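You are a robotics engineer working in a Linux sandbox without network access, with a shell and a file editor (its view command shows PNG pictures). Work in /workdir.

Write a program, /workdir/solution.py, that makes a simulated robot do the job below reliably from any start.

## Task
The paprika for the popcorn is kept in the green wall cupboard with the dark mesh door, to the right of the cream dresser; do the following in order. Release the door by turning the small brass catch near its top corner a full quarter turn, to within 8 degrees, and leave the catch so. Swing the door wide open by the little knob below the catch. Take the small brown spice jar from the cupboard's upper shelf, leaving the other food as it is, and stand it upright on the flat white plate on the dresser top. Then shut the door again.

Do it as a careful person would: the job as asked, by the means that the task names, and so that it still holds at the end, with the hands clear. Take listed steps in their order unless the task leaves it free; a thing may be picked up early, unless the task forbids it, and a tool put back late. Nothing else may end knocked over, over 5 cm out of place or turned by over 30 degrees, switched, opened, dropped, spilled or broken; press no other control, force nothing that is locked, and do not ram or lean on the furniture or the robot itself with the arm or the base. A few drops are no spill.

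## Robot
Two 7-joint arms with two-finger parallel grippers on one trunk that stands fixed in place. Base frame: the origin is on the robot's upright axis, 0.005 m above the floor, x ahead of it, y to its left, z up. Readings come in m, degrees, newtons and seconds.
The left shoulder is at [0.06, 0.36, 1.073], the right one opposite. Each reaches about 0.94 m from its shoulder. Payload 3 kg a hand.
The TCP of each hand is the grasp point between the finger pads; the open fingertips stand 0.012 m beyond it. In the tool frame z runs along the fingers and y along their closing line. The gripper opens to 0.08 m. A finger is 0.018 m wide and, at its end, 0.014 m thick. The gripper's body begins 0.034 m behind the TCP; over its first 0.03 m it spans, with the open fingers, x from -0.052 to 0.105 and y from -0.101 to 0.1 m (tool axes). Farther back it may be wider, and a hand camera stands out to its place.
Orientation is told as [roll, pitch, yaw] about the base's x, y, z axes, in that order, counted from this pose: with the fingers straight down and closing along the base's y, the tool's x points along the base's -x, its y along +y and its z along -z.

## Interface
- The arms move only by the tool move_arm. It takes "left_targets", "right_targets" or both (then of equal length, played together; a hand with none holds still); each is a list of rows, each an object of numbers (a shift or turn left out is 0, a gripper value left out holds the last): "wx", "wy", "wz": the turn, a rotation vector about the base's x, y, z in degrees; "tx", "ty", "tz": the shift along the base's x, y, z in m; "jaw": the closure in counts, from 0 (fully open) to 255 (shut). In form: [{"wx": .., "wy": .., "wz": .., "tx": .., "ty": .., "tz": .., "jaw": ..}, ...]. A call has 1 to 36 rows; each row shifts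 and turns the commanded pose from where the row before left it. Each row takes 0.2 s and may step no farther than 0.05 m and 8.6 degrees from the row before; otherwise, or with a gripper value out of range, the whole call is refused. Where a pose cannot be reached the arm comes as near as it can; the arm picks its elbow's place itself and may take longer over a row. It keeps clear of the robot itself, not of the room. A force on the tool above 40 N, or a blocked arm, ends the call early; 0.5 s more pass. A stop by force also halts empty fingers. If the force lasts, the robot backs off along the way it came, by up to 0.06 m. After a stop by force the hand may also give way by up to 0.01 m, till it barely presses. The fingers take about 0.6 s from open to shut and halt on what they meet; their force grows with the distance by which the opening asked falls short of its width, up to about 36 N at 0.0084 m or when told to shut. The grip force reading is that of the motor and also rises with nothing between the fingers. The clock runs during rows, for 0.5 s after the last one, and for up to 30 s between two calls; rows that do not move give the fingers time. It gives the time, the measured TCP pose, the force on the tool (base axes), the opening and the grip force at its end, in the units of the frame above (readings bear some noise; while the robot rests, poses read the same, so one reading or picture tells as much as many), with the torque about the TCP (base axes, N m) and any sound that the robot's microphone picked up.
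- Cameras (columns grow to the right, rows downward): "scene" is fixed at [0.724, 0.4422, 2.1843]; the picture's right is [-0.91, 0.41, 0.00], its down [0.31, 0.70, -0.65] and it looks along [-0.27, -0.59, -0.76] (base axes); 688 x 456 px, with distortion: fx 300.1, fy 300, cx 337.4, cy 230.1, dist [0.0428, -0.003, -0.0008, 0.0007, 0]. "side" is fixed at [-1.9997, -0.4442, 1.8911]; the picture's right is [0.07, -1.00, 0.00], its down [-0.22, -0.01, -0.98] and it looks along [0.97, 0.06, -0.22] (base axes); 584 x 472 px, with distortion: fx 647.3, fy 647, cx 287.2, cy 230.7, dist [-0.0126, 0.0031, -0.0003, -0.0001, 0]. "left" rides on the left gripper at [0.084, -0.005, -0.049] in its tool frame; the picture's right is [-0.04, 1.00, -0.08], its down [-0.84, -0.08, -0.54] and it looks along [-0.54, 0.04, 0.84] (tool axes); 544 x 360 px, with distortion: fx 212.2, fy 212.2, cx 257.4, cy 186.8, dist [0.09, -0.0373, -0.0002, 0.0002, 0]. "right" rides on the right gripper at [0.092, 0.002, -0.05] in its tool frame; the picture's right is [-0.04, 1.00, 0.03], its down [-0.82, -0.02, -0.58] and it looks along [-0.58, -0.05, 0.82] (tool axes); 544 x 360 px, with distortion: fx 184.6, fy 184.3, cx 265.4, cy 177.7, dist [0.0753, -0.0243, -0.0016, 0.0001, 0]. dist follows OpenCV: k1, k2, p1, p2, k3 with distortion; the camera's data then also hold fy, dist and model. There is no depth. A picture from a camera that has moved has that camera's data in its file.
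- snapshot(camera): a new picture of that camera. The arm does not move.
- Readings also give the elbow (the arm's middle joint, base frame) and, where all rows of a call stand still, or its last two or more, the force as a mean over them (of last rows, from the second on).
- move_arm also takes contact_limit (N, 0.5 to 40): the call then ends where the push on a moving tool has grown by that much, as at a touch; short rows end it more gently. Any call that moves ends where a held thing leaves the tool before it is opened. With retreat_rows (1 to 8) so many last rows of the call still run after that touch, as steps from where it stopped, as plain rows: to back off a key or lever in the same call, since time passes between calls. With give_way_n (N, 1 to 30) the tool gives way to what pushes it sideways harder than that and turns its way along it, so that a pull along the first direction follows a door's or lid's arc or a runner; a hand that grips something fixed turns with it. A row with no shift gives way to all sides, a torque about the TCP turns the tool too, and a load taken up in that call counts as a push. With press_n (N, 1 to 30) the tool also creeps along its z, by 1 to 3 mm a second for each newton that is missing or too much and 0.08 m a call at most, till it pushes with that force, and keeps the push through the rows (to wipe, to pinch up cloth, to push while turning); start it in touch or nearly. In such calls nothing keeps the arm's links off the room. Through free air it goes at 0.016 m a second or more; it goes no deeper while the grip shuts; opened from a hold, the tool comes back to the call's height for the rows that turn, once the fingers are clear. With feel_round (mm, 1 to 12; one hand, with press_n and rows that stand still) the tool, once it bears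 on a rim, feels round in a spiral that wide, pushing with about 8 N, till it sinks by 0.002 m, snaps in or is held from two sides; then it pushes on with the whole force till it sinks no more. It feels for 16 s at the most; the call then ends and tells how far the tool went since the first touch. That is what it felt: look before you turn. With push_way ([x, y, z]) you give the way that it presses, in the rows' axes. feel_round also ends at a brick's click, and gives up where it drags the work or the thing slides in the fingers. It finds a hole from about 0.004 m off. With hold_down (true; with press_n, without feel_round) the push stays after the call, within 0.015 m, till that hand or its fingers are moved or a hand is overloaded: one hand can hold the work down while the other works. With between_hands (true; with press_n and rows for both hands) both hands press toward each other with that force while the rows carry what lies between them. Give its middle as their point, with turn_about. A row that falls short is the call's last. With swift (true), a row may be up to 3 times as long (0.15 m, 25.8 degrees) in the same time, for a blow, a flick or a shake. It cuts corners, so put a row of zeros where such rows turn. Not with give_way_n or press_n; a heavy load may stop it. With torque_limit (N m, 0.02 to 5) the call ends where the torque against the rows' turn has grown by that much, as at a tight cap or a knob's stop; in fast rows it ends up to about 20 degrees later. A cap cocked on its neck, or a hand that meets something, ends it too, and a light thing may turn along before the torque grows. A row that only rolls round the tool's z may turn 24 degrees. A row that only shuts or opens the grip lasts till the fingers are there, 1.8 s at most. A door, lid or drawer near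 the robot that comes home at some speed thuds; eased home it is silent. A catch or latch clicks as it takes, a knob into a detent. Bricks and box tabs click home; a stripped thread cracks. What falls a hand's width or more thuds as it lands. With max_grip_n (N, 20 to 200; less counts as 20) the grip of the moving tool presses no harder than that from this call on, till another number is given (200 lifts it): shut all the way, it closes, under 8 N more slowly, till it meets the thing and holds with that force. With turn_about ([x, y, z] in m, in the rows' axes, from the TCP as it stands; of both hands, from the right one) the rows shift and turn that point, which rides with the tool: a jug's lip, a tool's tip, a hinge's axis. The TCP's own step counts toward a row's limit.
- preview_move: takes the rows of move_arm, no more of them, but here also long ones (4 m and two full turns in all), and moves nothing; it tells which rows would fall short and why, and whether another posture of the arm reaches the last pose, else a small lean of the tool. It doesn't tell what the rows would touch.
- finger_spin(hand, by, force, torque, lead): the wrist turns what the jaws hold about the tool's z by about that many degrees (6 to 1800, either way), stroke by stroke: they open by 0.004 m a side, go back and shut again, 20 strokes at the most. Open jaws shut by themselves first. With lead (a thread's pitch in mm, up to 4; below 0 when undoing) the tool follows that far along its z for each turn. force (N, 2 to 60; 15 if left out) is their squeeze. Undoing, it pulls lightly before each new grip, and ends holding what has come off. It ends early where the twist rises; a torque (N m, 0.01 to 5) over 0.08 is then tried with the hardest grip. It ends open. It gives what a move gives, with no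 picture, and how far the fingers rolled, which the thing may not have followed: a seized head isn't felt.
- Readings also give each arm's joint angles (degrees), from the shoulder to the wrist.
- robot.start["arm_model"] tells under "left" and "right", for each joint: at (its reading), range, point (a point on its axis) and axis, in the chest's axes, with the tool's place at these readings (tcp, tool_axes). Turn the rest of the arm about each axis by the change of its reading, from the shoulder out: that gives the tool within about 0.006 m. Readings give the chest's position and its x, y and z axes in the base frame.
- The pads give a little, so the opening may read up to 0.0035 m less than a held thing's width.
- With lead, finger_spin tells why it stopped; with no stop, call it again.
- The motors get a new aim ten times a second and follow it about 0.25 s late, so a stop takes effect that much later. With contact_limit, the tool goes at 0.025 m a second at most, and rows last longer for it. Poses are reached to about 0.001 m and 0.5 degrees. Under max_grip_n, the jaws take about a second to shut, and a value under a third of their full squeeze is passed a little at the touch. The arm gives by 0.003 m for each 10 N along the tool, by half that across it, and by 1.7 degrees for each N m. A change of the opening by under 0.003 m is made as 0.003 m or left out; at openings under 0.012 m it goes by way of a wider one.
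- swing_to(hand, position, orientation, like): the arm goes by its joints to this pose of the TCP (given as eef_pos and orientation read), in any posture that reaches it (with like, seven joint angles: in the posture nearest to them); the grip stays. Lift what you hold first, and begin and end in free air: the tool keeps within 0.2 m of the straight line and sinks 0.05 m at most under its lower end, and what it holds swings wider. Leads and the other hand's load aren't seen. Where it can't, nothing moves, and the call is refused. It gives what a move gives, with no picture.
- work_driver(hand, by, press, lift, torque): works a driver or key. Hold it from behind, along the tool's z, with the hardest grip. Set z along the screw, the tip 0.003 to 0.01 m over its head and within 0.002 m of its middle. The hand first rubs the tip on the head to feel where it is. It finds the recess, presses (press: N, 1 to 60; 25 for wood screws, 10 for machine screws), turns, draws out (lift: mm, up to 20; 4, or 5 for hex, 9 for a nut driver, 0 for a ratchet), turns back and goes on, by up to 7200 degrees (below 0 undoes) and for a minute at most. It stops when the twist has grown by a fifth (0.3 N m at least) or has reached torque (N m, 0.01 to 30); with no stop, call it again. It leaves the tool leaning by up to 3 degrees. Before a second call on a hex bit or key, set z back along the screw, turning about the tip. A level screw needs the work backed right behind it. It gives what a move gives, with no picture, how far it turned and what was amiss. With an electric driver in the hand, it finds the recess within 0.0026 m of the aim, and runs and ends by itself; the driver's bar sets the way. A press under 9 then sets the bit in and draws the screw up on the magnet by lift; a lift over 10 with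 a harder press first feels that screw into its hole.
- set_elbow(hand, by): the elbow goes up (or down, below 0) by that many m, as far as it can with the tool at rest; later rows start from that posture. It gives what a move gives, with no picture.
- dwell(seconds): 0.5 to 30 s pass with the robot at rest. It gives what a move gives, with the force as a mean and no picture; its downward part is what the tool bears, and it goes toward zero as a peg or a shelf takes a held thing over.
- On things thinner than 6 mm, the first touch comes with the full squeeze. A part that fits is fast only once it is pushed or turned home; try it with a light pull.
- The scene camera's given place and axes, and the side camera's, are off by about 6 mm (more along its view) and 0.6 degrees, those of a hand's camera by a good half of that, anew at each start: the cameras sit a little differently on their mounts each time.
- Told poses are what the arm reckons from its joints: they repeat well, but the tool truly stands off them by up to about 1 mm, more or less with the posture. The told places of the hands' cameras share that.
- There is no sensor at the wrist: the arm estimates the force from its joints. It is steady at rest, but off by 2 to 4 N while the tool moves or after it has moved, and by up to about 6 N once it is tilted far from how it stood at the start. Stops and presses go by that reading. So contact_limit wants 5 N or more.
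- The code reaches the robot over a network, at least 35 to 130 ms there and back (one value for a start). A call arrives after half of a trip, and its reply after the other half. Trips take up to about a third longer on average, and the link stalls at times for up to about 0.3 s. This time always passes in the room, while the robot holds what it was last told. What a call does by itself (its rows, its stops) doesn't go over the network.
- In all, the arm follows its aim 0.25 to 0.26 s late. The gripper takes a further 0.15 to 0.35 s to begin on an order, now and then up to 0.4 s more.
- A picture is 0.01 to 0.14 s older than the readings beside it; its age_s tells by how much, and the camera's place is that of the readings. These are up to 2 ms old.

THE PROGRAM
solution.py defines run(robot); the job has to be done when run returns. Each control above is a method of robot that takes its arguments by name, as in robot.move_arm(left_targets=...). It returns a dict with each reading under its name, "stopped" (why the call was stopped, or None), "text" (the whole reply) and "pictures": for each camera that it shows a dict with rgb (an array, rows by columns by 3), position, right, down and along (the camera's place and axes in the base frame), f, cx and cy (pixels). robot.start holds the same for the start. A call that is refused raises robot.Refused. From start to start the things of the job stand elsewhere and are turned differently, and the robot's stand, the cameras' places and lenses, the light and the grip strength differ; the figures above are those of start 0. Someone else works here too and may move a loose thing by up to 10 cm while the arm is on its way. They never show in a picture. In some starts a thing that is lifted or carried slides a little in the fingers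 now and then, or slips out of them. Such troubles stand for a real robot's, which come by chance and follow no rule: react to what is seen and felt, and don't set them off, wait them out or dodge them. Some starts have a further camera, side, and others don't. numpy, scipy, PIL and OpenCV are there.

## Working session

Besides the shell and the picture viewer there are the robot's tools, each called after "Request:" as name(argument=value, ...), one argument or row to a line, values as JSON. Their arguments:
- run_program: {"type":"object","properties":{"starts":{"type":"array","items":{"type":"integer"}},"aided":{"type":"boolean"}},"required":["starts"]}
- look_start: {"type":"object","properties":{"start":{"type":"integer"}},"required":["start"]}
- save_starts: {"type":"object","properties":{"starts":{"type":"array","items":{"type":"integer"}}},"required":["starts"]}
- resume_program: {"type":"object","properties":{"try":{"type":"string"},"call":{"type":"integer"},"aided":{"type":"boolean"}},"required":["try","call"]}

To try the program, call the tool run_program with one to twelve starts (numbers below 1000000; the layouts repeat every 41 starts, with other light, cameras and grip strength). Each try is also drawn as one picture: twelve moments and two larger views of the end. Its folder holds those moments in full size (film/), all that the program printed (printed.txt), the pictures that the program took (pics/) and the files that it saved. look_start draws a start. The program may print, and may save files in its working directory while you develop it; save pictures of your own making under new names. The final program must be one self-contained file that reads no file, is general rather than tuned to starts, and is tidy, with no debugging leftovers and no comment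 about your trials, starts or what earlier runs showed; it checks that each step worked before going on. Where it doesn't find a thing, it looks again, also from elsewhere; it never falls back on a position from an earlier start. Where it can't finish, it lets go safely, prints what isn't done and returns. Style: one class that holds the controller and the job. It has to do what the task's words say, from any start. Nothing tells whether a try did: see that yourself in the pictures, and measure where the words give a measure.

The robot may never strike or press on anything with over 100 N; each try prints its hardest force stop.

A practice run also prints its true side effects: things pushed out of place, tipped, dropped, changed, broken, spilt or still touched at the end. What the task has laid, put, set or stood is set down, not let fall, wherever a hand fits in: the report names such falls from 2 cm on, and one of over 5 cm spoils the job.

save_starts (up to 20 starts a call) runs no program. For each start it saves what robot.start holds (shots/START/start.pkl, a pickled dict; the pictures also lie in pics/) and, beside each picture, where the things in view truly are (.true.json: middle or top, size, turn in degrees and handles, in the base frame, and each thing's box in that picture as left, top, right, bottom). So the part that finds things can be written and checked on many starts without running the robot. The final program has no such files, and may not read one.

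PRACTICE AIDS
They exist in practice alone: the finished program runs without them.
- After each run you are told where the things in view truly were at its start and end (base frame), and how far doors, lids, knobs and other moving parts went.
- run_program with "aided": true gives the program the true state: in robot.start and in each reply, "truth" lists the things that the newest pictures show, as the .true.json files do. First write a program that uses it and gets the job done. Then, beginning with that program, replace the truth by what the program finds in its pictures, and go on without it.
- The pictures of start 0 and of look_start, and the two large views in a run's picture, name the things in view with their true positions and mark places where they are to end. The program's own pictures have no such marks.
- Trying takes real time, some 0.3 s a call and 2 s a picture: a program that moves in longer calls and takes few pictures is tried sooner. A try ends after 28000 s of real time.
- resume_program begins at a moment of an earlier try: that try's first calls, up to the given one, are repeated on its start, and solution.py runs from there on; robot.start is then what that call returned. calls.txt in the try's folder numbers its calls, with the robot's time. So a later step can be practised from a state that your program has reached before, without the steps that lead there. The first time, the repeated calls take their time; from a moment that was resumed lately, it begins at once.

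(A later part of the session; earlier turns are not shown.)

View /workdir/v/m_scene.png

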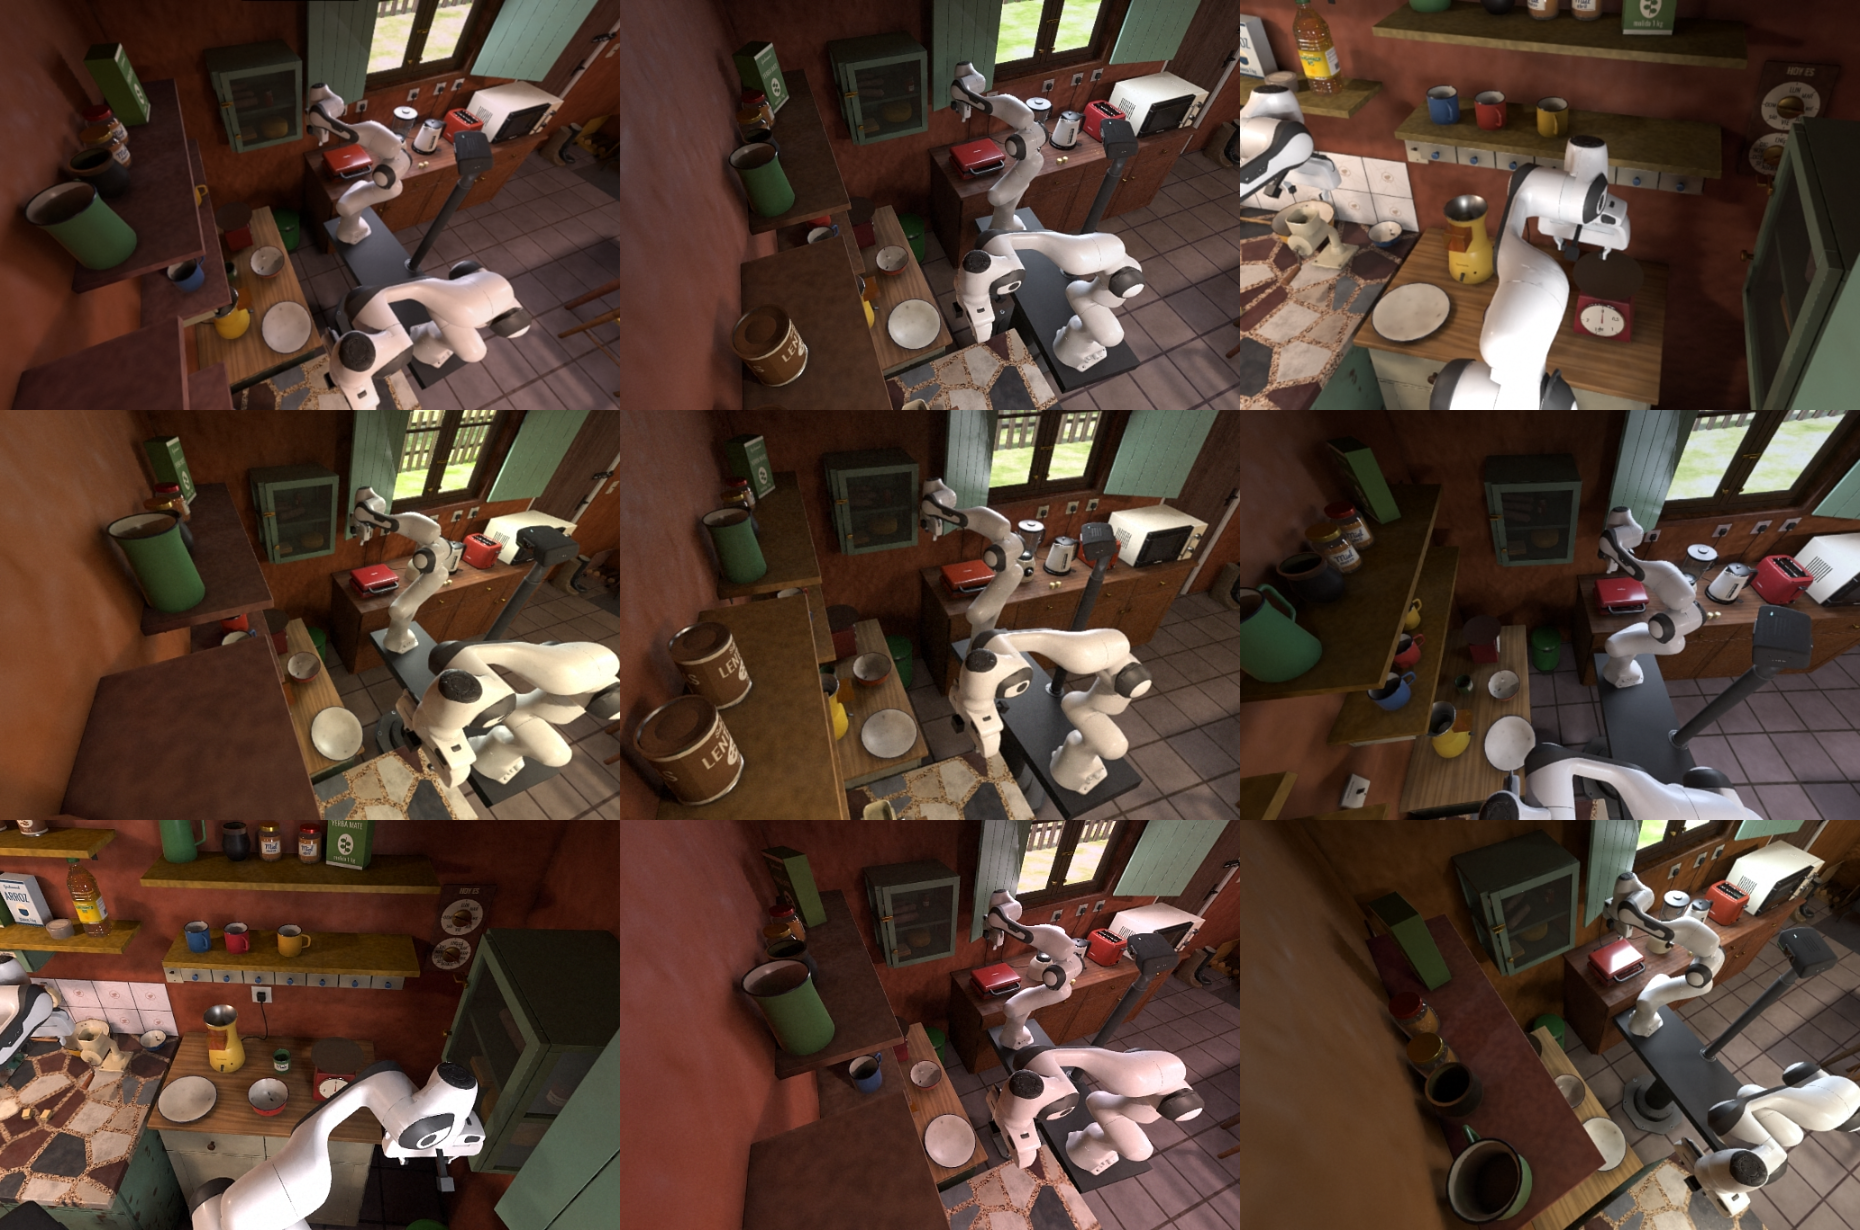

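```bash
cd /workdir && cat > kin.py <<'E'
import numpy as np, cv2
from scipy.spatial.transform import Rotation as Rot
DH=[(0,0,0),(0,0,-90),(0,.316,90),(.0825,0,90),(-.0825,.384,-90),(0,0,90),(.088,0,90)]
def std(q):
    q=np.array(q,float); return np.radians([q[0],q[1],q[2],-q[3],q[4],180-q[5],q[6]+45])
def frames(q,sh=(0.06,-0.3602,1.0729)):
    T=np.eye(4);T[:3,3]=sh;out=[]
    for (a,d,al),t in zip(DH,std(q)):
        al=np.radians(al);ca,sa,c,s=np.cos(al),np.sin(al),np.cos(t),np.sin(t)
        T=T@np.array([[c,-s,0,a],[s*ca,c*ca,-sa,-d*sa],[s*sa,c*sa,ca,d*ca],[0,0,0,1]]);out.append(T)
    E=np.eye(4);E[:3,:3]=Rot.from_euler('z',135,degrees=True).as_matrix();E[2,3]=.207
    out.append(T@E);return out
def project(pic,P):
    P=np.atleast_2d(P)-np.array(pic['position']);z=P@np.array(pic['along']);x=P@np.array(pic['right'])/z;y=P@np.array(pic['down'])/z
    k1,k2,p1,p2,k3=pic['dist'];r=x*x+y*y;g=1+k1*r+k2*r*r+k3*r**3
    return np.c_[pic['f']*(x*g+2*p1*x*y+p2*(r+2*x*x))+pic['cx'],pic['fy']*(y*g+p1*(r+2*y*y)+2*p2*x*y)+pic['cy']],z
SPH={0:[(0,-.08,0,.056),(0,-.03,0,.06),(0,0,-.12,.06),(0,0,-.17,.06)],
1:[(0,0,.03,.058),(0,0,.08,.056),(0,-.06,.04,.058),(0,-.12,0,.058),(0,-.17,0,.058)],
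2:[(0,0,-.06,.055),(0,0,-.1,.058),(.04,.03,-.03,.055),(.08,.06,0,.054),(.08,.02,0,.054)],
3:[(0,0,.02,.054),(0,0,.06,.054),(-.04,.03,.03,.055),(-.08,.095,0,.058),(-.08,.06,0,.055)],
4:[(0,.04,0,.05),(0,.082,0,.05),(0,0,-.22,.056),(0,.045,-.18,.045),(0,.08,-.14,.032),(0,.085,-.11,.032),(0,.09,-.08,.032),(0,.095,-.05,.034)],
5:[(0,0,.005,.052),(.04,0,.005,.05),(.088,.035,0,.048),(.088,0,0,.048),(.088,-.025,0,.047)],
6:[(0,0,.07,.046),(.03,.03,.08,.032),(.045,.045,.083,.028)]}
E
python3 -c "
from kin import *
import pickle
for i in range(20):
    s=pickle.load(open(f'shots/{i}/start.pkl','rb'));m=s['arm_model']['right']
    F=frames(m['at']);p=s['pictures']['right']
    R=np.array(m['tool_axes']).T
    print(i,m['at'],np.round(F[-1][:3,3]-s['right_eef_pos'],4),np.abs(F[-1][:3,:3]-R).max().round(4),m['range']==[[-164.0, 164.0], [-99.0, 99.0], [-164.0, 164.0], [6.0, 174.0], [-164.0, 164.0], [-33.0, 179.0], [-209.0, 119.0]],s['chest position'],np.round(R.T@(p['position']-s['right_eef_pos']),3),np.round(R.T@p['along'],2),p['f'],p['dist'][:2],p['model'])
ims=[]
for i,c in[(0,'side'),(6,'scene'),(2,'scene'),(2,'side')]:
    s=pickle.load(open(f'shots/{i}/start.pkl','rb'));p=s['pictures'][c];F=frames(s['right_joint angles'])
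    im=cv2.resize(p['rgb'][:,:,::-1],None,fx=2,fy=2,interpolation=cv2.INTER_CUBIC)
    U=[]
    for k,L in SPH.items():
        for x,y,z,r in L:
            uv,d=project(p,(F[k]@[x,y,z,1])[:3]);cv2.circle(im,tuple(int(v) for v in uv[0]*2+.5),int(2*p['f']*r/d[0]),(0,255,0),1);U.append(uv[0]*2)
    c=np.mean(U,0).astype(int);x0=np.clip(c[0]-350,0,im.shape[1]-700);y0=np.clip(c[1]-330,0,im.shape[0]-660)
    ims.append(im[y0:y0+660,x0:x0+700])
cv2.imwrite('v/a.png',np.vstack([np.hstack(ims[:2]),np.hstack(ims[2:])]))
"
```

```text
0 [-63.31, -41.04, -4.81, 120.93, -3.21, 100.02, -67.5] [ 0.      0.     -0.0002] 0.0001 True [0.0, -0.0002, 1.0729] [ 0.092  0.002 -0.05 ] [-0.58 -0.05  0.82] 184.6 [ 0.0753 -0.0243] radial
1 [-67.9, -22.25, -2.88, 107.15, -1.02, 95.1, -70.64] [ 0.0002 -0.0001 -0.0001] 0.0001 True [-0.0002, 0.0, 1.073] [ 0.089  0.006 -0.049] [-0.6   0.02  0.8 ] 168.8 [ 0.0911 -0.0236] radial
2 [3.23, -5.76, -3.0, 90.48, -0.28, 95.3, 0.24] [ 0.0001 -0.0001 -0.0002] 0.0001 True [-0.0, -0.0, 1.0732] [ 0.092 -0.003 -0.052] [-0.53 -0.06  0.85] 157.1 [ 0.0907 -0.0145] radial
3 [-62.45, -22.44, -6.95, 107.13, -2.61, 95.16, -69.06] [-0.0002 -0.0001 -0.0001] 0.0 True [-0.0001, -0.0001, 1.0732] [ 0.089  0.002 -0.052] [-0.56  0.05  0.83] 203.6 [ 0.0932 -0.0381] radial
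4 [-64.98, -22.34, -4.99, 107.12, -1.91, 95.14, -69.77] [-0.     -0.0001 -0.    ] 0.0 True [0.0, -0.0001, 1.073] [ 0.086 -0.001 -0.049] [-0.55 -0.02  0.83] 186.7 [ 0.0748 -0.0251] radial
5 [-61.31, -41.21, -5.96, 120.87, -3.98, 100.09, -66.64] [-0.0001  0.     -0.    ] 0.0001 True [0.0001, -0.0001, 1.073] [ 0.084  0.    -0.049] [-0.55 -0.04  0.84] 140.5 [ 0.1    -0.0137] radial
6 [-59.98, -41.24, -6.72, 120.9, -4.51, 100.18, -65.83] [ 0.0001 -0.0003 -0.0001] 0.0001 True [-0.0001, -0.0001, 1.073] [ 0.09  -0.004 -0.048] [-0.6  0.   0.8] 189.3 [ 0.0796 -0.0262] radial
7 [-65.57, -40.96, -3.54, 120.92, -2.37, 99.99, -68.59] [ 0.0002 -0.0002 -0.0001] 0.0002 True [-0.0, 0.0001, 1.073] [ 0.092  0.002 -0.048] [-0.61 -0.01  0.79] 128.7 [ 0.0728 -0.0061] radial
8 [-65.65, -40.86, -3.48, 120.92, -2.4, 99.99, -68.73] [ 0.     -0.0003 -0.0002] 0.0001 True [0.0002, 0.0001, 1.0731] [ 0.093  0.001 -0.051] [-0.62 -0.05  0.79] 128.8 [ 0.0748 -0.0055] radial
9 [-64.89, -40.98, -3.9, 120.95, -2.6, 99.92, -68.29] [-0.0002 -0.0001  0.    ] 0.0002 True [0.0001, 0.0, 1.0729] [ 0.086 -0.002 -0.051] [-0.55 -0.06  0.83] 197.7 [ 0.1    -0.0362] radial
10 [-58.39, -41.39, -7.58, 120.93, -5.08, 100.22, -65.08] [-0.0002 -0.0003 -0.0003] 0.0001 True [0.0002, -0.0001, 1.0729] [ 0.09  -0.006 -0.052] [-0.54 -0.06  0.84] 157.0 [ 0.1    -0.0223] radial
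11 [-60.1, -41.3, -6.6, 120.83, -4.5, 100.16, -65.93] [-0.0002 -0.0002 -0.0001] 0.0001 True [0.0001, -0.0001, 1.0732] [ 0.084  0.    -0.047] [-0.53 -0.05  0.85] 147.2 [ 0.0703 -0.0125] radial
12 [-59.95, -41.27, -6.73, 120.9, -4.48, 100.17, -65.79] [-0.0001 -0.0001 -0.0001] 0.0001 True [0.0002, -0.0001, 1.0731] [ 0.09   0.006 -0.05 ] [-0.61  0.01  0.79] 129.4 [ 0.0909 -0.0106] radial
13 [-65.54, -41.0, -3.54, 120.85, -2.31, 99.96, -68.63] [ 0.     -0.0002  0.    ] 0.0002 True [-0.0001, 0.0, 1.073] [ 0.084  0.006 -0.048] [-0.56  0.06  0.83] 188.9 [ 0.0929 -0.0323] radial
14 [-62.53, -41.1, -5.28, 120.94, -3.52, 100.03, -67.11] [-0.0002 -0.0003 -0.0001] 0.0001 True [-0.0, -0.0002, 1.0731] [ 0.088  0.002 -0.049] [-0.52 -0.04  0.85] 205.3 [ 0.0636 -0.0271] radial
15 [-56.91, -41.54, -8.45, 120.86, -5.7, 100.31, -64.28] [ 0.0002 -0.0001  0.0001] 0.0002 True [0.0, -0.0, 1.073] [ 0.086 -0.005 -0.051] [-0.63 -0.06  0.77] 152.1 [ 0.0925 -0.0115] radial
16 [-63.73, -22.39, -5.98, 107.04, -2.15, 95.18, -69.48] [ 0.0001 -0.0002 -0.0001] 0.0001 True [0.0002, 0.0001, 1.073] [ 0.093 -0.004 -0.052] [-0.55  0.    0.83] 166.8 [ 0.1    -0.0249] radial
17 [-64.89, -40.94, -3.94, 120.92, -2.54, 100.02, -68.26] [ 0.      0.     -0.0001] 0.0002 True [0.0001, -0.0, 1.0731] [ 0.09  -0.004 -0.05 ] [-0.63 -0.04  0.77] 174.0 [ 0.1   -0.028] radial
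18 [-59.98, -41.26, -6.72, 120.91, -4.49, 100.15, -65.83] [ 0.     -0.0002  0.    ] 0.0001 True [0.0003, -0.0001, 1.0728] [ 0.089  0.002 -0.051] [-0.52 -0.01  0.86] 172.4 [0.0721 0.0061] radial
19 [-60.7, -22.53, -8.14, 107.11, -3.17, 95.27, -68.53] [-0.0001 -0.0003 -0.0001] 0.0001 True [0.0001, 0.0002, 1.073] [ 0.087  0.004 -0.047] [-0.55  0.02  0.83] 163.8 [ 0.1    -0.0229] radial
```

View /workdir/v/a.png

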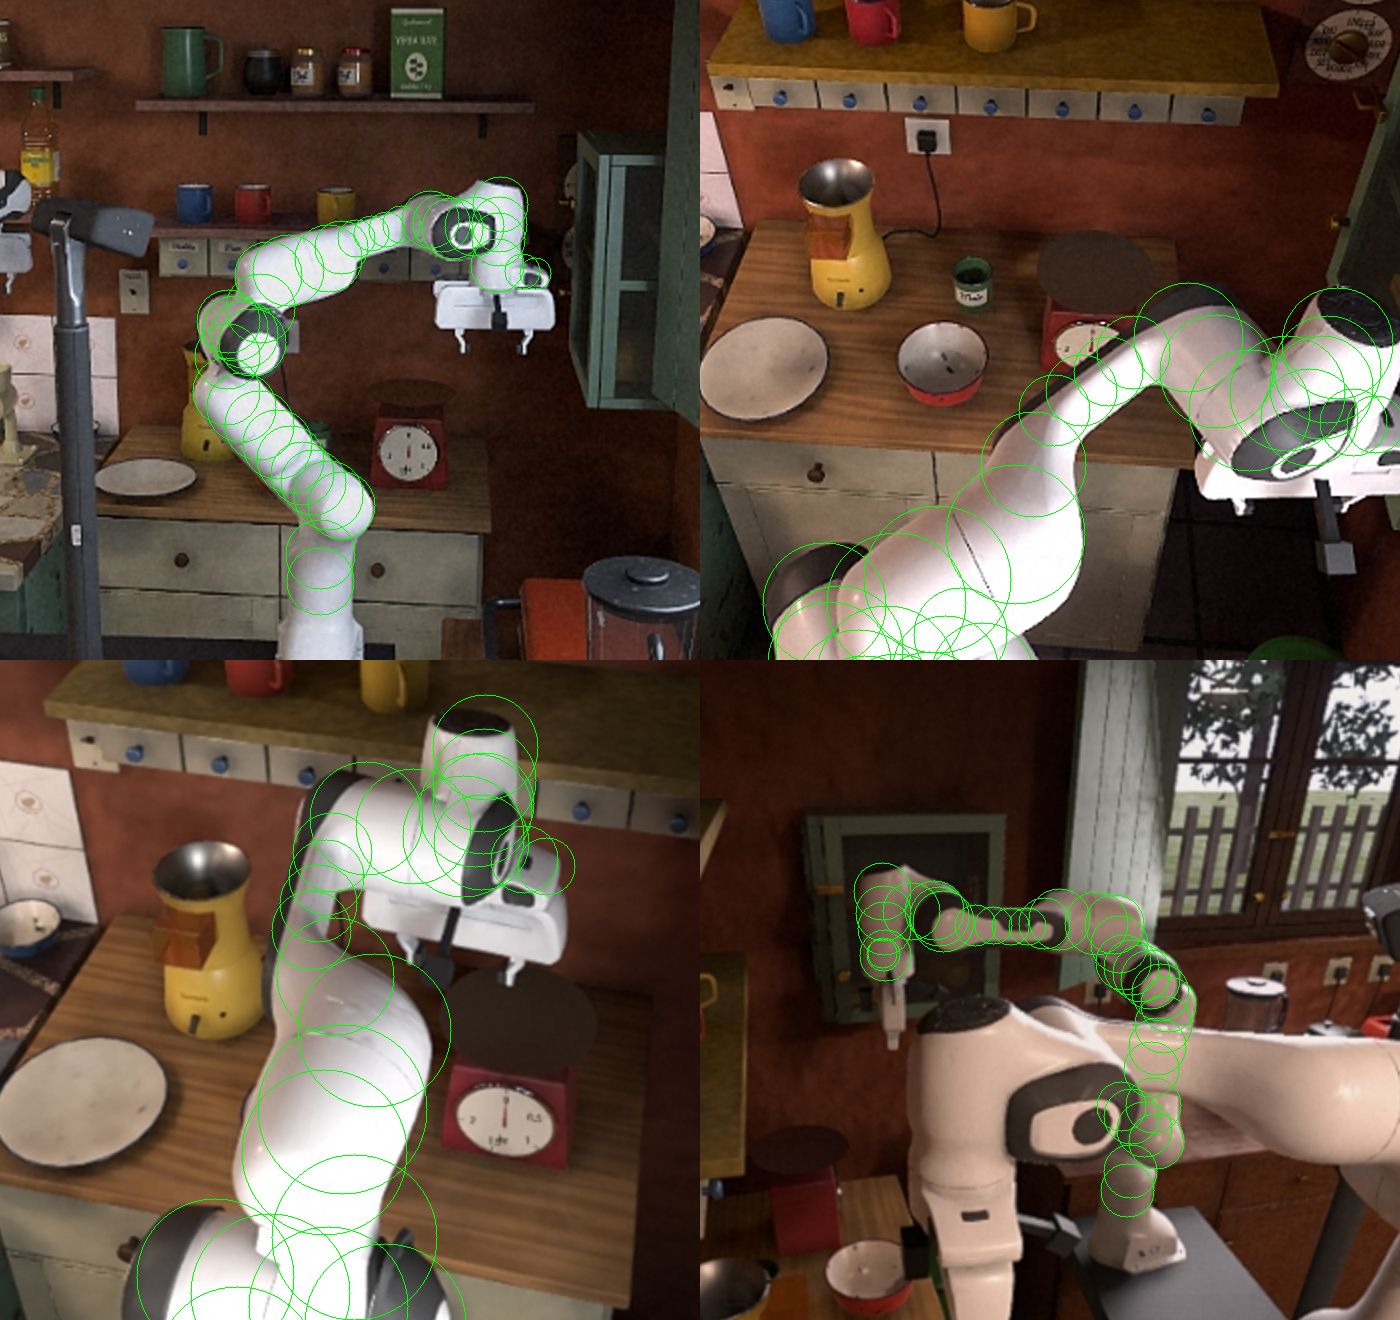

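```bash
cd /workdir && cat > tab2.py <<'E'
import json,pickle,glob,sys,os
import numpy as np
np.set_printoptions(precision=3,suppress=True,linewidth=200)
for i in sorted(int(x) for x in os.listdir('shots')):
    t={x['name']:x for x in json.load(open(f'shots/{i}/pics/000_scene.true.json'))['things']}
    c=t.get('meat safe catch');d=t.get('meat safe door')
    if not d: print(i,'no door');continue
    h=np.array(d['pivot']);v=np.array(d['centre'])-h
    yaw=np.arctan2(v[1],v[0])-np.arctan2(-0.009,0.196)
    R=np.array([[np.cos(yaw),-np.sin(yaw),0],[np.sin(yaw),np.cos(yaw),0],[0,0,1]])
    L=lambda p:R.T@(np.array(p)-h)
    if len(sys.argv)>1:
        print(i,h,round(np.degrees(yaw),1),'dc',L(d['centre']),'knob',L(d['handles'][0]),'cp',L(c['pivot']),'cc',L(c['centre']),'ch',L(c['handles'][0]),R.T@c['axis'])
    else: print(i,h,round(np.degrees(yaw),1),*[f"{n.split()[1]}{L(t[n]['centre'])[:2 if n!='lard pot' else 3]}"+(f"{(t[n]['yaw']-np.degrees(yaw)+90)%180-90:.0f}" if n=='dry salami' else '') for n in['spice jar','dry salami','enamel plate','lard pot'] if n in t])
E
python3 tab2.py 1 | head -8; python3 tab2.py
```

```text
0 [ 0.165 -0.818  1.195] -3.2 dc [ 0.196 -0.009  0.22 ] knob [0.371 0.02  0.12 ] cp [ 0.407 -0.021  0.3  ] cc [0.392 0.01  0.3  ] ch [0.399 0.021 0.3  ] [0.004 1.002 0.   ]
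1 [ 0.361 -0.806  1.208] 5.0 dc [ 0.196 -0.009  0.22 ] knob [0.372 0.021 0.12 ] cp [ 0.407 -0.02   0.3  ] cc [0.391 0.011 0.3  ] ch [0.4   0.021 0.3  ] [-0.003  1.004  0.   ]
2 [ 0.278 -0.75   1.198] 4.7 dc [ 0.196 -0.009  0.219] knob [0.372 0.02  0.12 ] cp [ 0.407 -0.02   0.3  ] cc [0.391 0.011 0.3  ] ch [0.4   0.021 0.3  ] [0.002 1.003 0.   ]
3 [ 0.309 -0.828  1.198] 1.2 dc [ 0.196 -0.009  0.22 ] knob [0.371 0.02  0.12 ] cp [ 0.407 -0.021  0.3  ] cc [0.391 0.011 0.3  ] ch [0.4   0.021 0.3  ] [0. 1. 0.]
4 [ 0.221 -0.862  1.193] -4.1 dc [ 0.195 -0.009  0.219] knob [0.371 0.022 0.12 ] cp [ 0.406 -0.019  0.3  ] cc [0.391 0.012 0.3  ] ch [0.399 0.023 0.3  ] [-0.002  1.002  0.   ]
5 [ 0.302 -0.807  1.191] 3.5 dc [ 0.197 -0.009  0.219] knob [0.372 0.021 0.12 ] cp [ 0.408 -0.019  0.3  ] cc [0.393 0.013 0.3  ] ch [0.4   0.023 0.3  ] [0.001 1.002 0.   ]
6 [ 0.183 -0.795  1.193] -6.2 dc [ 0.196 -0.009  0.219] knob [0.372 0.019 0.12 ] cp [ 0.407 -0.021  0.3  ] cc [0.392 0.01  0.3  ] ch [0.4   0.021 0.3  ] [0.003 0.996 0.   ]
7 [ 0.34  -0.739  1.206] 5.8 dc [ 0.196 -0.009  0.219] knob [0.372 0.02  0.12 ] cp [ 0.407 -0.021  0.3  ] cc [0.391 0.011 0.3  ] ch [0.399 0.021 0.3  ] [0.001 0.995 0.   ]
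0 [ 0.165 -0.818  1.195] -3.2 jar[ 0.172 -0.045] salami[ 0.303 -0.07 ]-3 plate[0.419 0.889]
1 [ 0.361 -0.806  1.208] 5.0 jar[ 0.081 -0.045] plate[0.416 0.889] pot[0.69  1.315 0.238]
2 [ 0.278 -0.75   1.198] 4.7 jar[ 0.056 -0.071] plate[0.416 0.889] pot[0.691 1.314 0.237]
3 [ 0.309 -0.828  1.198] 1.2 jar[ 0.153 -0.25 ] salami[ 0.242 -0.091]18 plate[0.375 0.913] pot[0.692 1.314 0.238]
4 [ 0.221 -0.862  1.193] -4.1 jar[ 0.144 -0.089] salami[ 0.266 -0.165]-2 plate[0.413 0.891] pot[0.687 1.317 0.237]
5 [ 0.302 -0.807  1.191] 3.5 jar[ 0.162 -0.132] plate[0.383 0.821] pot[0.686 1.317 0.237]
6 [ 0.183 -0.795  1.193] -6.2 jar[ 0.045 -0.122] salami[ 0.246 -0.103]2 plate[0.419 0.888]
7 [ 0.34  -0.739  1.206] 5.8 jar[ 0.106 -0.206] plate[0.416 0.889] pot[0.69  1.315 0.237]
8 [ 0.332 -0.742  1.209] 3.2 jar[ 0.082 -0.109] plate[0.4   0.839]
9 [ 0.363 -0.758  1.191] 6.4 plate[0.412 0.891] pot[0.685 1.316 0.238]
10 [ 0.216 -0.792  1.195] -4.1 jar[ 0.115 -0.188] salami[ 0.235 -0.109]0 plate[0.382 0.929]
11 [ 0.324 -0.776  1.207] 4.7 jar[ 0.147 -0.057] plate[0.413 0.89 ] pot[0.688 1.316 0.237]
12 [ 0.214 -0.826  1.192] 1.5 jar[ 0.098 -0.085] plate[0.417 0.889] pot[0.693 1.314 0.237]
13 [ 0.377 -0.79   1.207] 6.4 jar[ 0.055 -0.174] plate[0.418 0.889] pot[0.694 1.314 0.237]
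14 [ 0.194 -0.8    1.206] -3.5 jar[ 0.113 -0.064] salami[ 0.294 -0.083]-28 plate[0.417 0.889] pot[0.693 1.314 0.237]
15 [ 0.22  -0.817  1.202] 0.9 jar[ 0.055 -0.07 ] plate[0.384 0.872]
16 [ 0.26  -0.815  1.202] 0.6 jar[ 0.11  -0.085] salami[ 0.319 -0.075]14 plate[0.416 0.89 ] pot[0.69  1.314 0.237]
17 [ 0.175 -0.845  1.204] -2.0 jar[ 0.313 -0.053] plate[0.414 0.89 ]
18 [ 0.19  -0.849  1.196] -4.7 jar[ 0.117 -0.206] plate[0.416 0.89 ] pot[0.691 1.315 0.237]
19 [ 0.256 -0.823  1.206] -0.9 jar[ 0.041 -0.117] salami[ 0.25 -0.07]-11 plate[0.383 0.796] pot[0.695 1.313 0.238]
```

```bash
cd /workdir && cat > xbase.py <<'E'
import numpy as np, pickle
from scipy.spatial.transform import Rotation as Rot
np.set_printoptions(precision=4,suppress=True,linewidth=200)
R0=np.diag([-1.,1,-1])
def unit(v): v=np.array(v,float); return v/np.linalg.norm(v)
def tool(z,x):
    z=unit(z);x=unit(np.array(x,float)-np.dot(x,z)*z);return np.c_[x,np.cross(z,x),z]
class X:
    def __init__(s,robot):
        s.r=robot;s.s=robot.start;s.n=0;s.log=[]
    def truth(s,st=None):
        t={x['name']:x for x in (st or s.s)['truth']};return t
    def cup(s):
        t=s.truth();d=t['meat safe door'];s.h=np.array(d['pivot']);v=np.array(t['meat safe catch']['pivot'])-s.h
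        s.yaw=np.arctan2(v[1],v[0])-np.arctan2(-0.0205,0.407);s.C=Rot.from_euler('z',s.yaw).as_matrix()
    def W(s,p): return s.h+s.C@np.array(p,float)
    @property
    def p(s): return np.array(s.s['right_eef_pos'])
    @property
    def R(s): return Rot.from_euler('xyz',s.s['right_orientation'],degrees=True).as_matrix()@R0
    def show(s,tag):
        a=s.s;print(tag,'t',a['time_s'],a['right_eef_pos'],a['right_orientation'],'q',a['right_joint angles'],'F',a['right_wrist_force'],'T',a['right_wrist_torque'],'gap',a['right_finger_gap'],a['right_gripper_force'],a['stopped'],list(a.get('pictures',{})))
    def go(s,p,R=None,step=.03,deg=6,jaw=None,**k):
        R=s.R if R is None else R
        d=np.array(p)-s.p;w=Rot.from_matrix(R@s.R.T).as_rotvec(degrees=True)
        n=int(max(1,np.ceil(np.linalg.norm(d)/step),np.ceil(np.linalg.norm(w)/deg)))
        row=dict(zip(['tx','ty','tz','wx','wy','wz'],map(float,np.r_[d,w]/n)))
        if jaw is not None: row['jaw']=jaw
        while n>0:
            s.s=s.r.move_arm(right_targets=[row]*min(n,36),**k);n-=36;s.show('go')
            if s.s['stopped']: break
    def swing(s,p,R,like=None):
        k={} if like is None else dict(like=[float(x) for x in like])
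        s.s=s.r.swing_to(hand='right',position=[float(x) for x in p],orientation=[float(x) for x in Rot.from_matrix(R@R0.T).as_euler('xyz',degrees=True)],**k);s.show('swing')
    def snap(s,cam='right'):
        a=s.r.snapshot(camera=cam);pic=a['pictures'][cam]
        pickle.dump(dict(pic=pic,s={k:v for k,v in s.s.items() if k!='pictures'},truth=a.get('truth')),open(f'snap{s.n:02d}.pkl','wb'));s.n+=1
        return a
E
cat xbase.py > solution.py; cat >> solution.py <<'E'
def run(robot):
    x=X(robot);x.cup()
    def T(pitch,yaw=0,up=-1):
        p,y=np.radians([pitch,yaw]);return x.C@tool([np.sin(y)*np.cos(p),-np.cos(y)*np.cos(p),-np.sin(p)],[0,0,up])
    x.go(x.W([.25,.30,.2]),T(35))
    print(x.s['text'])
    a=x.snap();print(a['text'],list(a))
    x.go(x.W([.38,.12,.22]),T(25));x.snap()
    x.go(x.W([.40,.07,.3]),T(0));x.snap();x.snap('scene');x.snap('side')
    x.go(x.W([.372,.07,.12]),T(0));x.snap()
    x.go(x.W([.372,.06,.2]),T(0));x.snap()
    x.go(x.W([.4,.06,.37]),T(0));x.snap()
    x.go(x.W([.42,.08,.33]),T(0,-30));x.snap()
    x.go(x.W([.42,.08,.17]),T(0,-30));x.snap()
    x.go(x.W([.30,.08,.17]),T(0,25));x.snap()
    x.go(x.W([.33,.08,.35]),T(0,25));x.snap()
    print(robot.preview_move(right_targets=[dict(ty=.1)]))
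E
```

```text
(no output)
```

Request:
run_program(
  starts=[2],
  aided=true,
)

```text
start 2: the program ran to its end; ended at 22 s after 23 calls; force stops 1, the hardest at 40 N; side effects: none; picture: runs/002_start2/film.png
truly, at the start (base frame, m): meat safe catch middle [0.667, -0.707, 1.498], turned to -0.0 degrees (shut 0.0, open 90.0); meat safe door middle [0.474, -0.743, 1.417], turned to 0.0 degrees (shut 0.0, open 105.0); spice jar middle [0.34, -0.816, 1.466], turned -104.0 degrees; enamel plate middle [0.62, 0.17, 0.868], turned 5.0 degrees; dial scale pan middle [0.76, -0.39, 1.056], slid to 0.0 (shut 0.0, open 0.03); egg cup drawer middle [0.934, -0.309, 1.314], slid to 0.0 (shut 0.0, open 0.122); napkin ring drawer middle [0.943, -0.421, 1.314], slid to 0.0 (shut 0.0, open 0.122); cake candle drawer middle [0.925, -0.196, 1.314], slid to 0.0 (shut 0.0, open 0.122); mould drawer middle [0.898, 0.141, 1.314], slid to 0.0 (shut 0.0, open 0.122); enamel mug middle [0.892, -0.19, 1.438], turned -154.0 degrees; lard pot middle [0.86, 0.616, 1.435], turned -85.0 degrees; enamel mug middle [0.869, 0.11, 1.438], turned -135.0 degrees; grater crank middle [0.61, 0.551, 0.945], turned to 0.0 degrees (shut 0.0, open 360.0); sunflower oil bottle middle [0.89, 0.493, 1.554], turned -85.0 degrees; lard pot lid middle [0.86, 0.616, 1.451], turned -85.0 degrees; tea ball drawer middle [0.952, -0.534, 1.314], slid to 0.0 (shut 0.0, open 0.122)
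truly, at the end (base frame, m): meat safe catch middle [0.667, -0.707, 1.498], turned to -0.0 degrees (shut 0.0, open 90.0); meat safe door middle [0.474, -0.743, 1.417], turned to 0.0 degrees (shut 0.0, open 105.0); spice jar middle [0.34, -0.816, 1.466], turned -104.0 degrees; enamel plate middle [0.62, 0.17, 0.868], turned 5.0 degrees; dry salami middle [0.549, -0.816, 1.447], turned 168.0 degrees; dry salami middle [0.578, -0.907, 1.447], turned -176.0 degrees; ham sandwich middle [0.597, -0.85, 1.231]; mould drawer middle [0.898, 0.141, 1.314], slid to 0.0 (shut 0.0, open 0.122); lard pot middle [0.86, 0.616, 1.435], turned -85.0 degrees; enamel mug middle [0.869, 0.11, 1.438], turned -135.0 degrees; grater crank middle [0.61, 0.551, 0.945], turned to 0.0 degrees (shut 0.0, open 360.0); sunflower oil bottle middle [0.89, 0.493, 1.554], turned -85.0 degrees; lard pot lid middle [0.86, 0.616, 1.451], turned -85.0 degrees; bench light switch middle [0.985, 0.31, 1.201], turned to 30.0 degrees (shut -30.0, open 30.0)
truly, parts that move: meat safe catch turns from 0 (shut) to 90 (open) degrees: -0 at the start, -0 to -0 on the way, -0 at the end; meat safe door turns from 0 (shut) to 105 (open) degrees: 0 at the start, 0 to 0 on the way, 0 at the end; dial scale pan slides from 0 (shut) to 30 (open) mm: 0 at the start, 0 to 0 on the way, 0 at the end; egg cup drawer slides from 0 (shut) to 122 (open) mm: 0 at the start, 0 to 0 on the way, 0 at the end; napkin ring drawer slides from 0 (shut) to 122 (open) mm: 0 at the start, 0 to 0 on the way, 0 at the end; cake candle drawer slides from 0 (shut) to 122 (open) mm: 0 at the start, 0 to 0 on the way, 0 at the end; mould drawer slides from 0 (shut) to 122 (open) mm: 0 at the start, 0 to 0 on the way, 0 at the end; grater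 crank turns from 0 (shut) to 360 (open) degrees: 0 at the start, 0 to 0 on the way, 0 at the end
ed': None, 'text': 'every row is in reach', 'every row is in reach': '', 'truth': [{'name': 'meat safe catch', 'centre': [0.667, -0.707, 1.498], 'handles': [[0.675, -0.696, 1.498]], 'moves': 'turns', 'axis': [-0.08, 1.0, 0.0], 'pivot': [0.685, -0.737, 1.498], 'now': -0.0, 'shut_open': [0.0, 90.0]}, {'name': 'meat safe door', 'centre': [0.474, -0.743, 1.417], 'handles': [[0.647, -0.7, 1.318]], 'moves': 'turns', 'axis': [0.0, 0.0, 1.0], 'pivot': [0.278, -0.75, 1.198], 'now': 0.0, 'shut_open': [0.0, 105.0]}, {'name': 'spice jar', 'centre': [0.34, -0.816, 1.466], 'size': [0.043, 0.043, 0.081], 'yaw': -104.0, 'tilt': 0, 'foot_top_z': [1.426, 1.506]}, {'name': 'enamel plate', 'centre': [0.62, 0.17, 0.868], 'size': [0.226, 0.226, 0.02], 'yaw': 5.0, 'tilt': 0, 'foot_top_z': [0.858, 0.878]}, {'name': 'dry salami', 'centre': [0.549, -0.816, 1.447], 'size': [0.177, 0.043, 0.043], 'yaw': 168.0, 'tilt': 9, 'foot_top_z': [1.42, 1.474]}, {'name': 'dry salami', 'centre': [0.578, -0.907, 1.447], 'size': [0.177, 0.043, 0.043], 'yaw': -176.0, 'tilt': 9, 'foot_top_z': [1.42, 1.474]}, {'name': 'ham sandwich', 'centre': [0.597, -0.85, 1.231], 'corners': [[0.637, -0.796, 1.227], [0.541, -0.813, 1.225], [0.556, -0.903, 1.227], [0.652, -0.887, 1.227]], 'top_z': 1.245}, {'name': 'mould drawer', 'centre': [0.898, 0.141, 1.314], 'handles': [[0.819, 0.135, 1.309]], 'moves': 'slides', 'axis': [-1.0, -0.08, 0.0], 'now': 0.0, 'shut_open': [0.0, 0.122]}, {'name': 'lard pot', 'centre': [0.86, 0.616, 1.435], 'size': [0.076, 0.076, 0.035], 'yaw': -85.0, 'tilt': 0, 'foot_top_z': [1.418, 1.453]}, {'name': 'enamel mug', 'centre': [0.869, 0.11, 1.438], 'size': [0.113, 0.082, 0.08], 'yaw': -135.0, 'tilt': 0, 'foot_top_z':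 [1.398, 1.478], 'handles': [[0.832, 0.074, 1.446]]}, {'name': 'grater crank', 'centre': [0.61, 0.551, 0.945], 'handles': [[0.594, 0.549, 0.933]], 'moves': 'turns', 'axis': [1.0, 0.08, 0.0], 'pivot': [0.664, 0.555, 0.993], 'now': 0.0, 'shut_open': [0.0, 360.0]}, {'name': 'sunflower oil bottle', 'centre': [0.89, 0.493, 1.554], 'size': [0.08, 0.08, 0.273], 'yaw': -85.0, 'tilt': 0, 'foot_top_z': [1.418, 1.691]}, {'name': 'lard pot lid', 'centre': [0.86, 0.616, 1.451], 'size': [0.085, 0.083, 0.011], 'yaw': -85.0, 'tilt': 0, 'foot_top_z': [1.445, 1.456]}, {'name': 'bench light switch', 'centre': [0.985, 0.31, 1.201], 'handles': [[0.975, 0.309, 1.207]], 'moves': 'turns', 'axis': [-0.08, 1.0, 0.0], 'pivot': [0.99, 0.31, 1.198], 'now': 30.0, 'shut_open': [-30.0, 30.0]}], 'pictures': {}}
```

```bash
cd /workdir && ls runs/002_start2 runs/002_start2/*/ | head -80; cut -c1-330 runs/002_start2/printed.txt; cat runs/002_start2/calls.txt | cut -c1-200 | head -8
```

```text
runs/002_start2:
calls.txt
film
film.png
pics
printed.txt
snap00.pkl
snap01.pkl
snap02.pkl
snap03.pkl
snap04.pkl
snap05.pkl
snap06.pkl
snap07.pkl
snap08.pkl
snap09.pkl
snap10.pkl
snap11.pkl
solution.py

runs/002_start2/film/:
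00_0s.png
01_0s.png
02_6s.png
03_6s.png
04_8s.png
05_8s.png
06_13s.png
07_13s.png
08_19s.png
09_19s.png
10_22s.png
11_22s.png

runs/002_start2/pics/:
000_left.json
000_left.png
000_right.json
000_right.png
000_scene.json
000_scene.png
000_side.json
000_side.png
002_right.json
002_right.png
005_right.json
005_right.png
007_right.json
007_right.png
008_scene.json
008_scene.png
009_side.json
009_side.png
011_right.json
011_right.png
013_right.json
013_right.png
016_right.json
016_right.png
018_right.json
018_right.png
020_right.json
020_right.png
023_right.json
023_right.png
025_right.json
025_right.png
go t 4.0 [0.503, -0.4298, 1.3972] [0.2, -55.0, -85.6] q [-11.1, -20.0, 19.5, 103.7, -48.7, 95.6, 87.7] F [-0.6, 0.1, 1.7] T [0.11, -0.11, 0.03] gap 0.0799 0.1 None []
time_s: 4.0
left_eef_pos: [0.5735, 0.36, 1.3061]
left_orientation: [0.0, 0.0, 0.0]
left_wrist_force: [-0.9, 0.2, -1.6]
left_wrist_torque: [-0.01, 0.01, 0.12]
left_finger_gap: 0.0799
left_gripper_force: 0.0
left_joint angles: [1.5, -5.7, -1.4, 90.5, -0.2, 95.3, 0.1]
left_elbow: [0.1101, 0.361, 1.3959]
right_eef_pos: [0.503, -0.4298, 1.3972]
right_orientation: [0.2, -55.0, -85.6]
right_wrist_force: [-0.6, 0.1, 1.7]
right_wrist_torque: [0.11, -0.11, 0.03]
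right_finger_gap: 0.0799
right_gripper_force: 0.1
right_joint angles: [-11.1, -20.0, 19.5, 103.7, -48.7, 95.6, 87.7]
right_elbow: [0.031, -0.3261, 1.397]
right joints allow a turn about the tool's z of: [30.0, -300.0]
chest position: [-0.0, -0.0001, 1.0732]
chest axes: [[1.0, 0.0, -0.0001], [0.0, 1.0, 0.0001], [0.0001, -0.0001, 1.0]]
taken ['stopped', 'text', 'taken', 'truth', 'pictures']
go t 6.2 [0.6472, -0.5992, 1.4186] [-0.4, -64.8, -84.9] q [-18.1, 5.7, 12.8, 79.5, -65.1, 83.1, 81.0] F [-3.4, -0.2, 3.0] T [0.26, -0.39, 0.32] gap 0.0799 0.1 None []
go t 7.9 [0.6709, -0.6473, 1.4988] [125.6, -90.0, 149.2] q [-17.4, 11.0, 9.1, 73.2, -90.3, 76.5, 83.9] F [-2.7, 0.4, 0.9] T [-0.02, -0.26, 0.16] gap 0.0799 0.0 None []
go t 10.1 [0.6424, -0.6489, 1.3181] [148.2, -89.8, 126.8] q [-17.4, 3.0, 7.0, 104.8, -95.4, 75.7, 108.7] F [-0.8, -1.7, 4.2] T [0.39, -0.22, 0.19] gap 0.0799 0.2 None []
go t 11.3 [0.6449, -0.6609, 1.3971] [-30.8, -89.8, -55.0] q [-17.7, 3.5, 6.2, 94.7, -92.5, 74.5, 98.3] F [-3.8, 0.3, 3.4] T [0.27, -0.1, 0.34] gap 0.0799 0.0 None []
go t 13.2 [0.6711, -0.6568, 1.5686] [-15.8, -89.8, -69.4] q [-15.2, 18.8, 6.7, 53.5, -87.6, 76.5, 71.5] F [-3.7, 0.1, 2.6] T [0.19, -0.12, 0.34] gap 0.0799 0.0 None []
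go t 14.8 [0.6783, -0.6478, 1.5522] [131.0, -89.7, 132.1] q [-8.9, 39.1, 5.2, 24.3, -94.0, 90.2, 63.6] F [-2.6, -1.2, 2.6] T [0.04, -0.32, 0.3] gap 0.0799 0.1 None []
go t 16.9 [0.6876, -0.6384, 1.4004] [153.0, -89.5, 94.9] q [-6.4, 35.1, 2.9, 51.1, -93.5, 107.9, 86.1] F [-3.5, 0.5, 4.8] T [0.53, -0.33, 0.58] gap 0.0799 0.1 stopped in row 7 (right hand): the force on the tool passed its limit at 40 N (the readings are from after the stop); the commanded pose is now the measured one []
go t 19.4 [0.572, -0.6448, 1.3668] [-126.4, -89.9, 66.6] q [-17.3, -19.2, -5.2, 121.6, -107.3, 39.8, 109.7] F [-2.7, -0.4, 5.0] T [0.34, 0.02, 0.27] gap 0.0799 0.0 None []
go t 21.4 [0.6002, -0.6433, 1.5487] [-29.4, -89.5, -31.3] q [-14.1, -10.9, -6.3, 93.1, -81.6, 40.9, 77.5] F [-0.6, -0.2, 2.2] T [0.0, -0.15, 0.05] gap 0.0799 0.1 None []
{'stopped': None, 'text': 'every row is in reach', 'every row is in reach': '', 'truth': [{'name': 'meat safe catch', 'centre': [0.667, -0.707, 1.498], 'handles': [[0.675, -0.696, 1.498]], 'moves': 'turns', 'axis': [-0.08, 1.0, 0.0], 'pivot': [0.685, -0.737, 1.498], 'now': -0.0, 'shut_open': [0.0, 90.0]}, {'name': 'meat safe doo
1 4.0 s move_arm
2 4.0 s snapshot
3 6.2 s move_arm
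4 6.3 s snapshot
5 7.9 s move_arm
6 7.9 s snapshot
7 8.0 s snapshot
8 8.1 s snapshot
```

View /workdir/runs/002_start2/film.png

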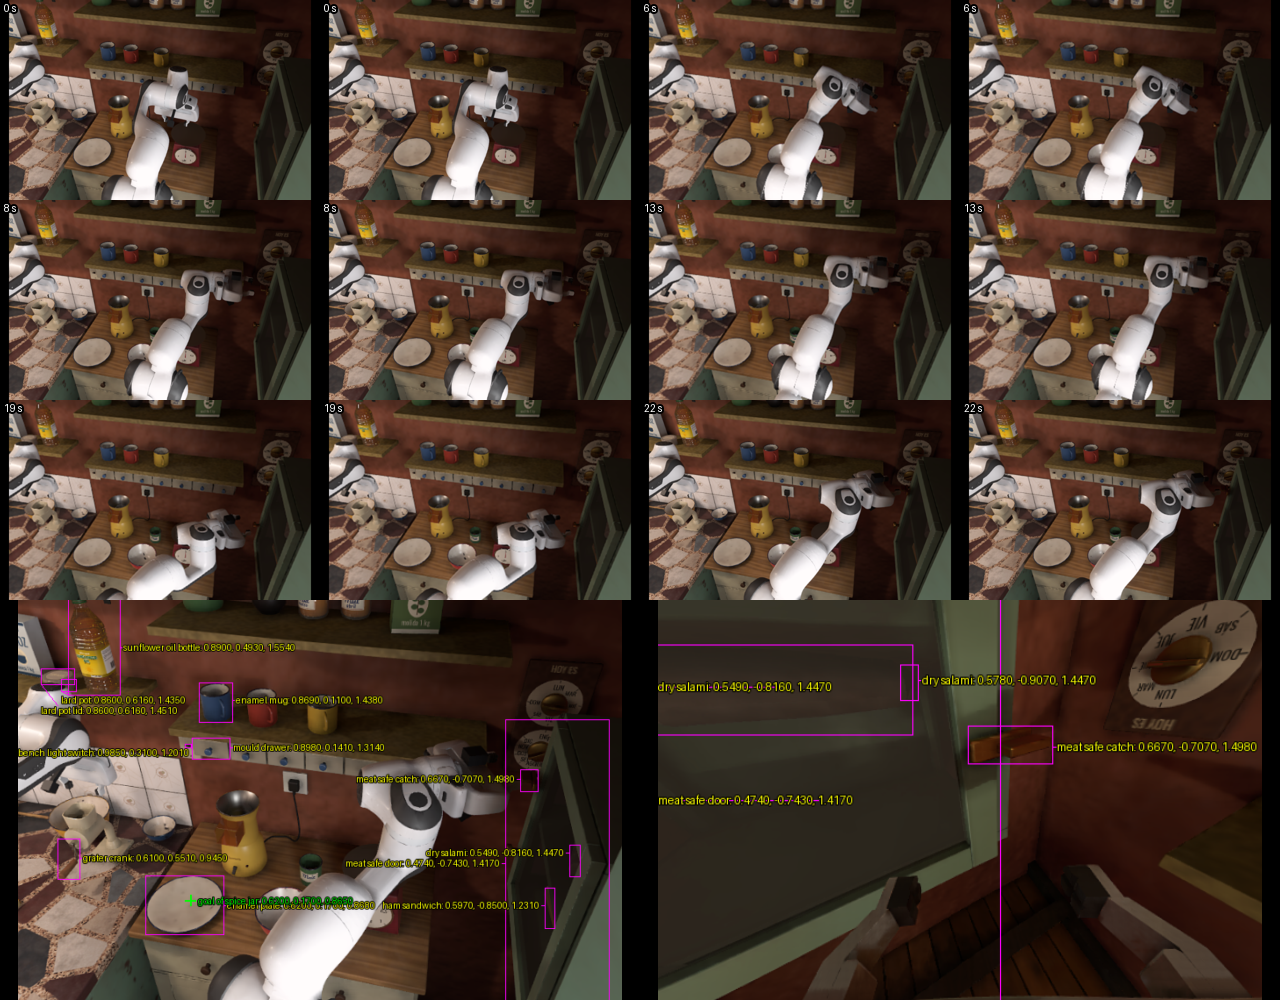

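```bash
cd /workdir && cat > mont.py <<'E'
import sys,cv2,numpy as np,glob,pickle
def mont(ims,cols,out,w=None,labels=None):
    w=w or ims[0].shape[1];h=int(w*ims[0].shape[0]/ims[0].shape[1])
    ims=[cv2.resize(np.ascontiguousarray(i),(w,h),interpolation=cv2.INTER_CUBIC if w>i.shape[1] else cv2.INTER_AREA) for i in ims]
    if labels:
        for i,l in zip(ims,labels): cv2.putText(i,str(l),(3,14),0,.5,(0,255,255),1)
    while len(ims)%cols: ims.append(ims[0]*0)
    cv2.imwrite(out,np.vstack([np.hstack(ims[k:k+cols]) for k in range(0,len(ims),cols)]))
if __name__=='__main__':
    fs=sys.argv[3:]
    mont([cv2.imread(f) for f in fs],int(sys.argv[1]),'v/a.png',int(sys.argv[2]),[f.split('/')[1][:16]+' '+f.split('/')[-1][:-4] for f in fs])
E
python3 mont.py 3 620 $(ls runs/002_start2/pics/*right.png | sed -n 2,10p)
```

```text
(no output)
```

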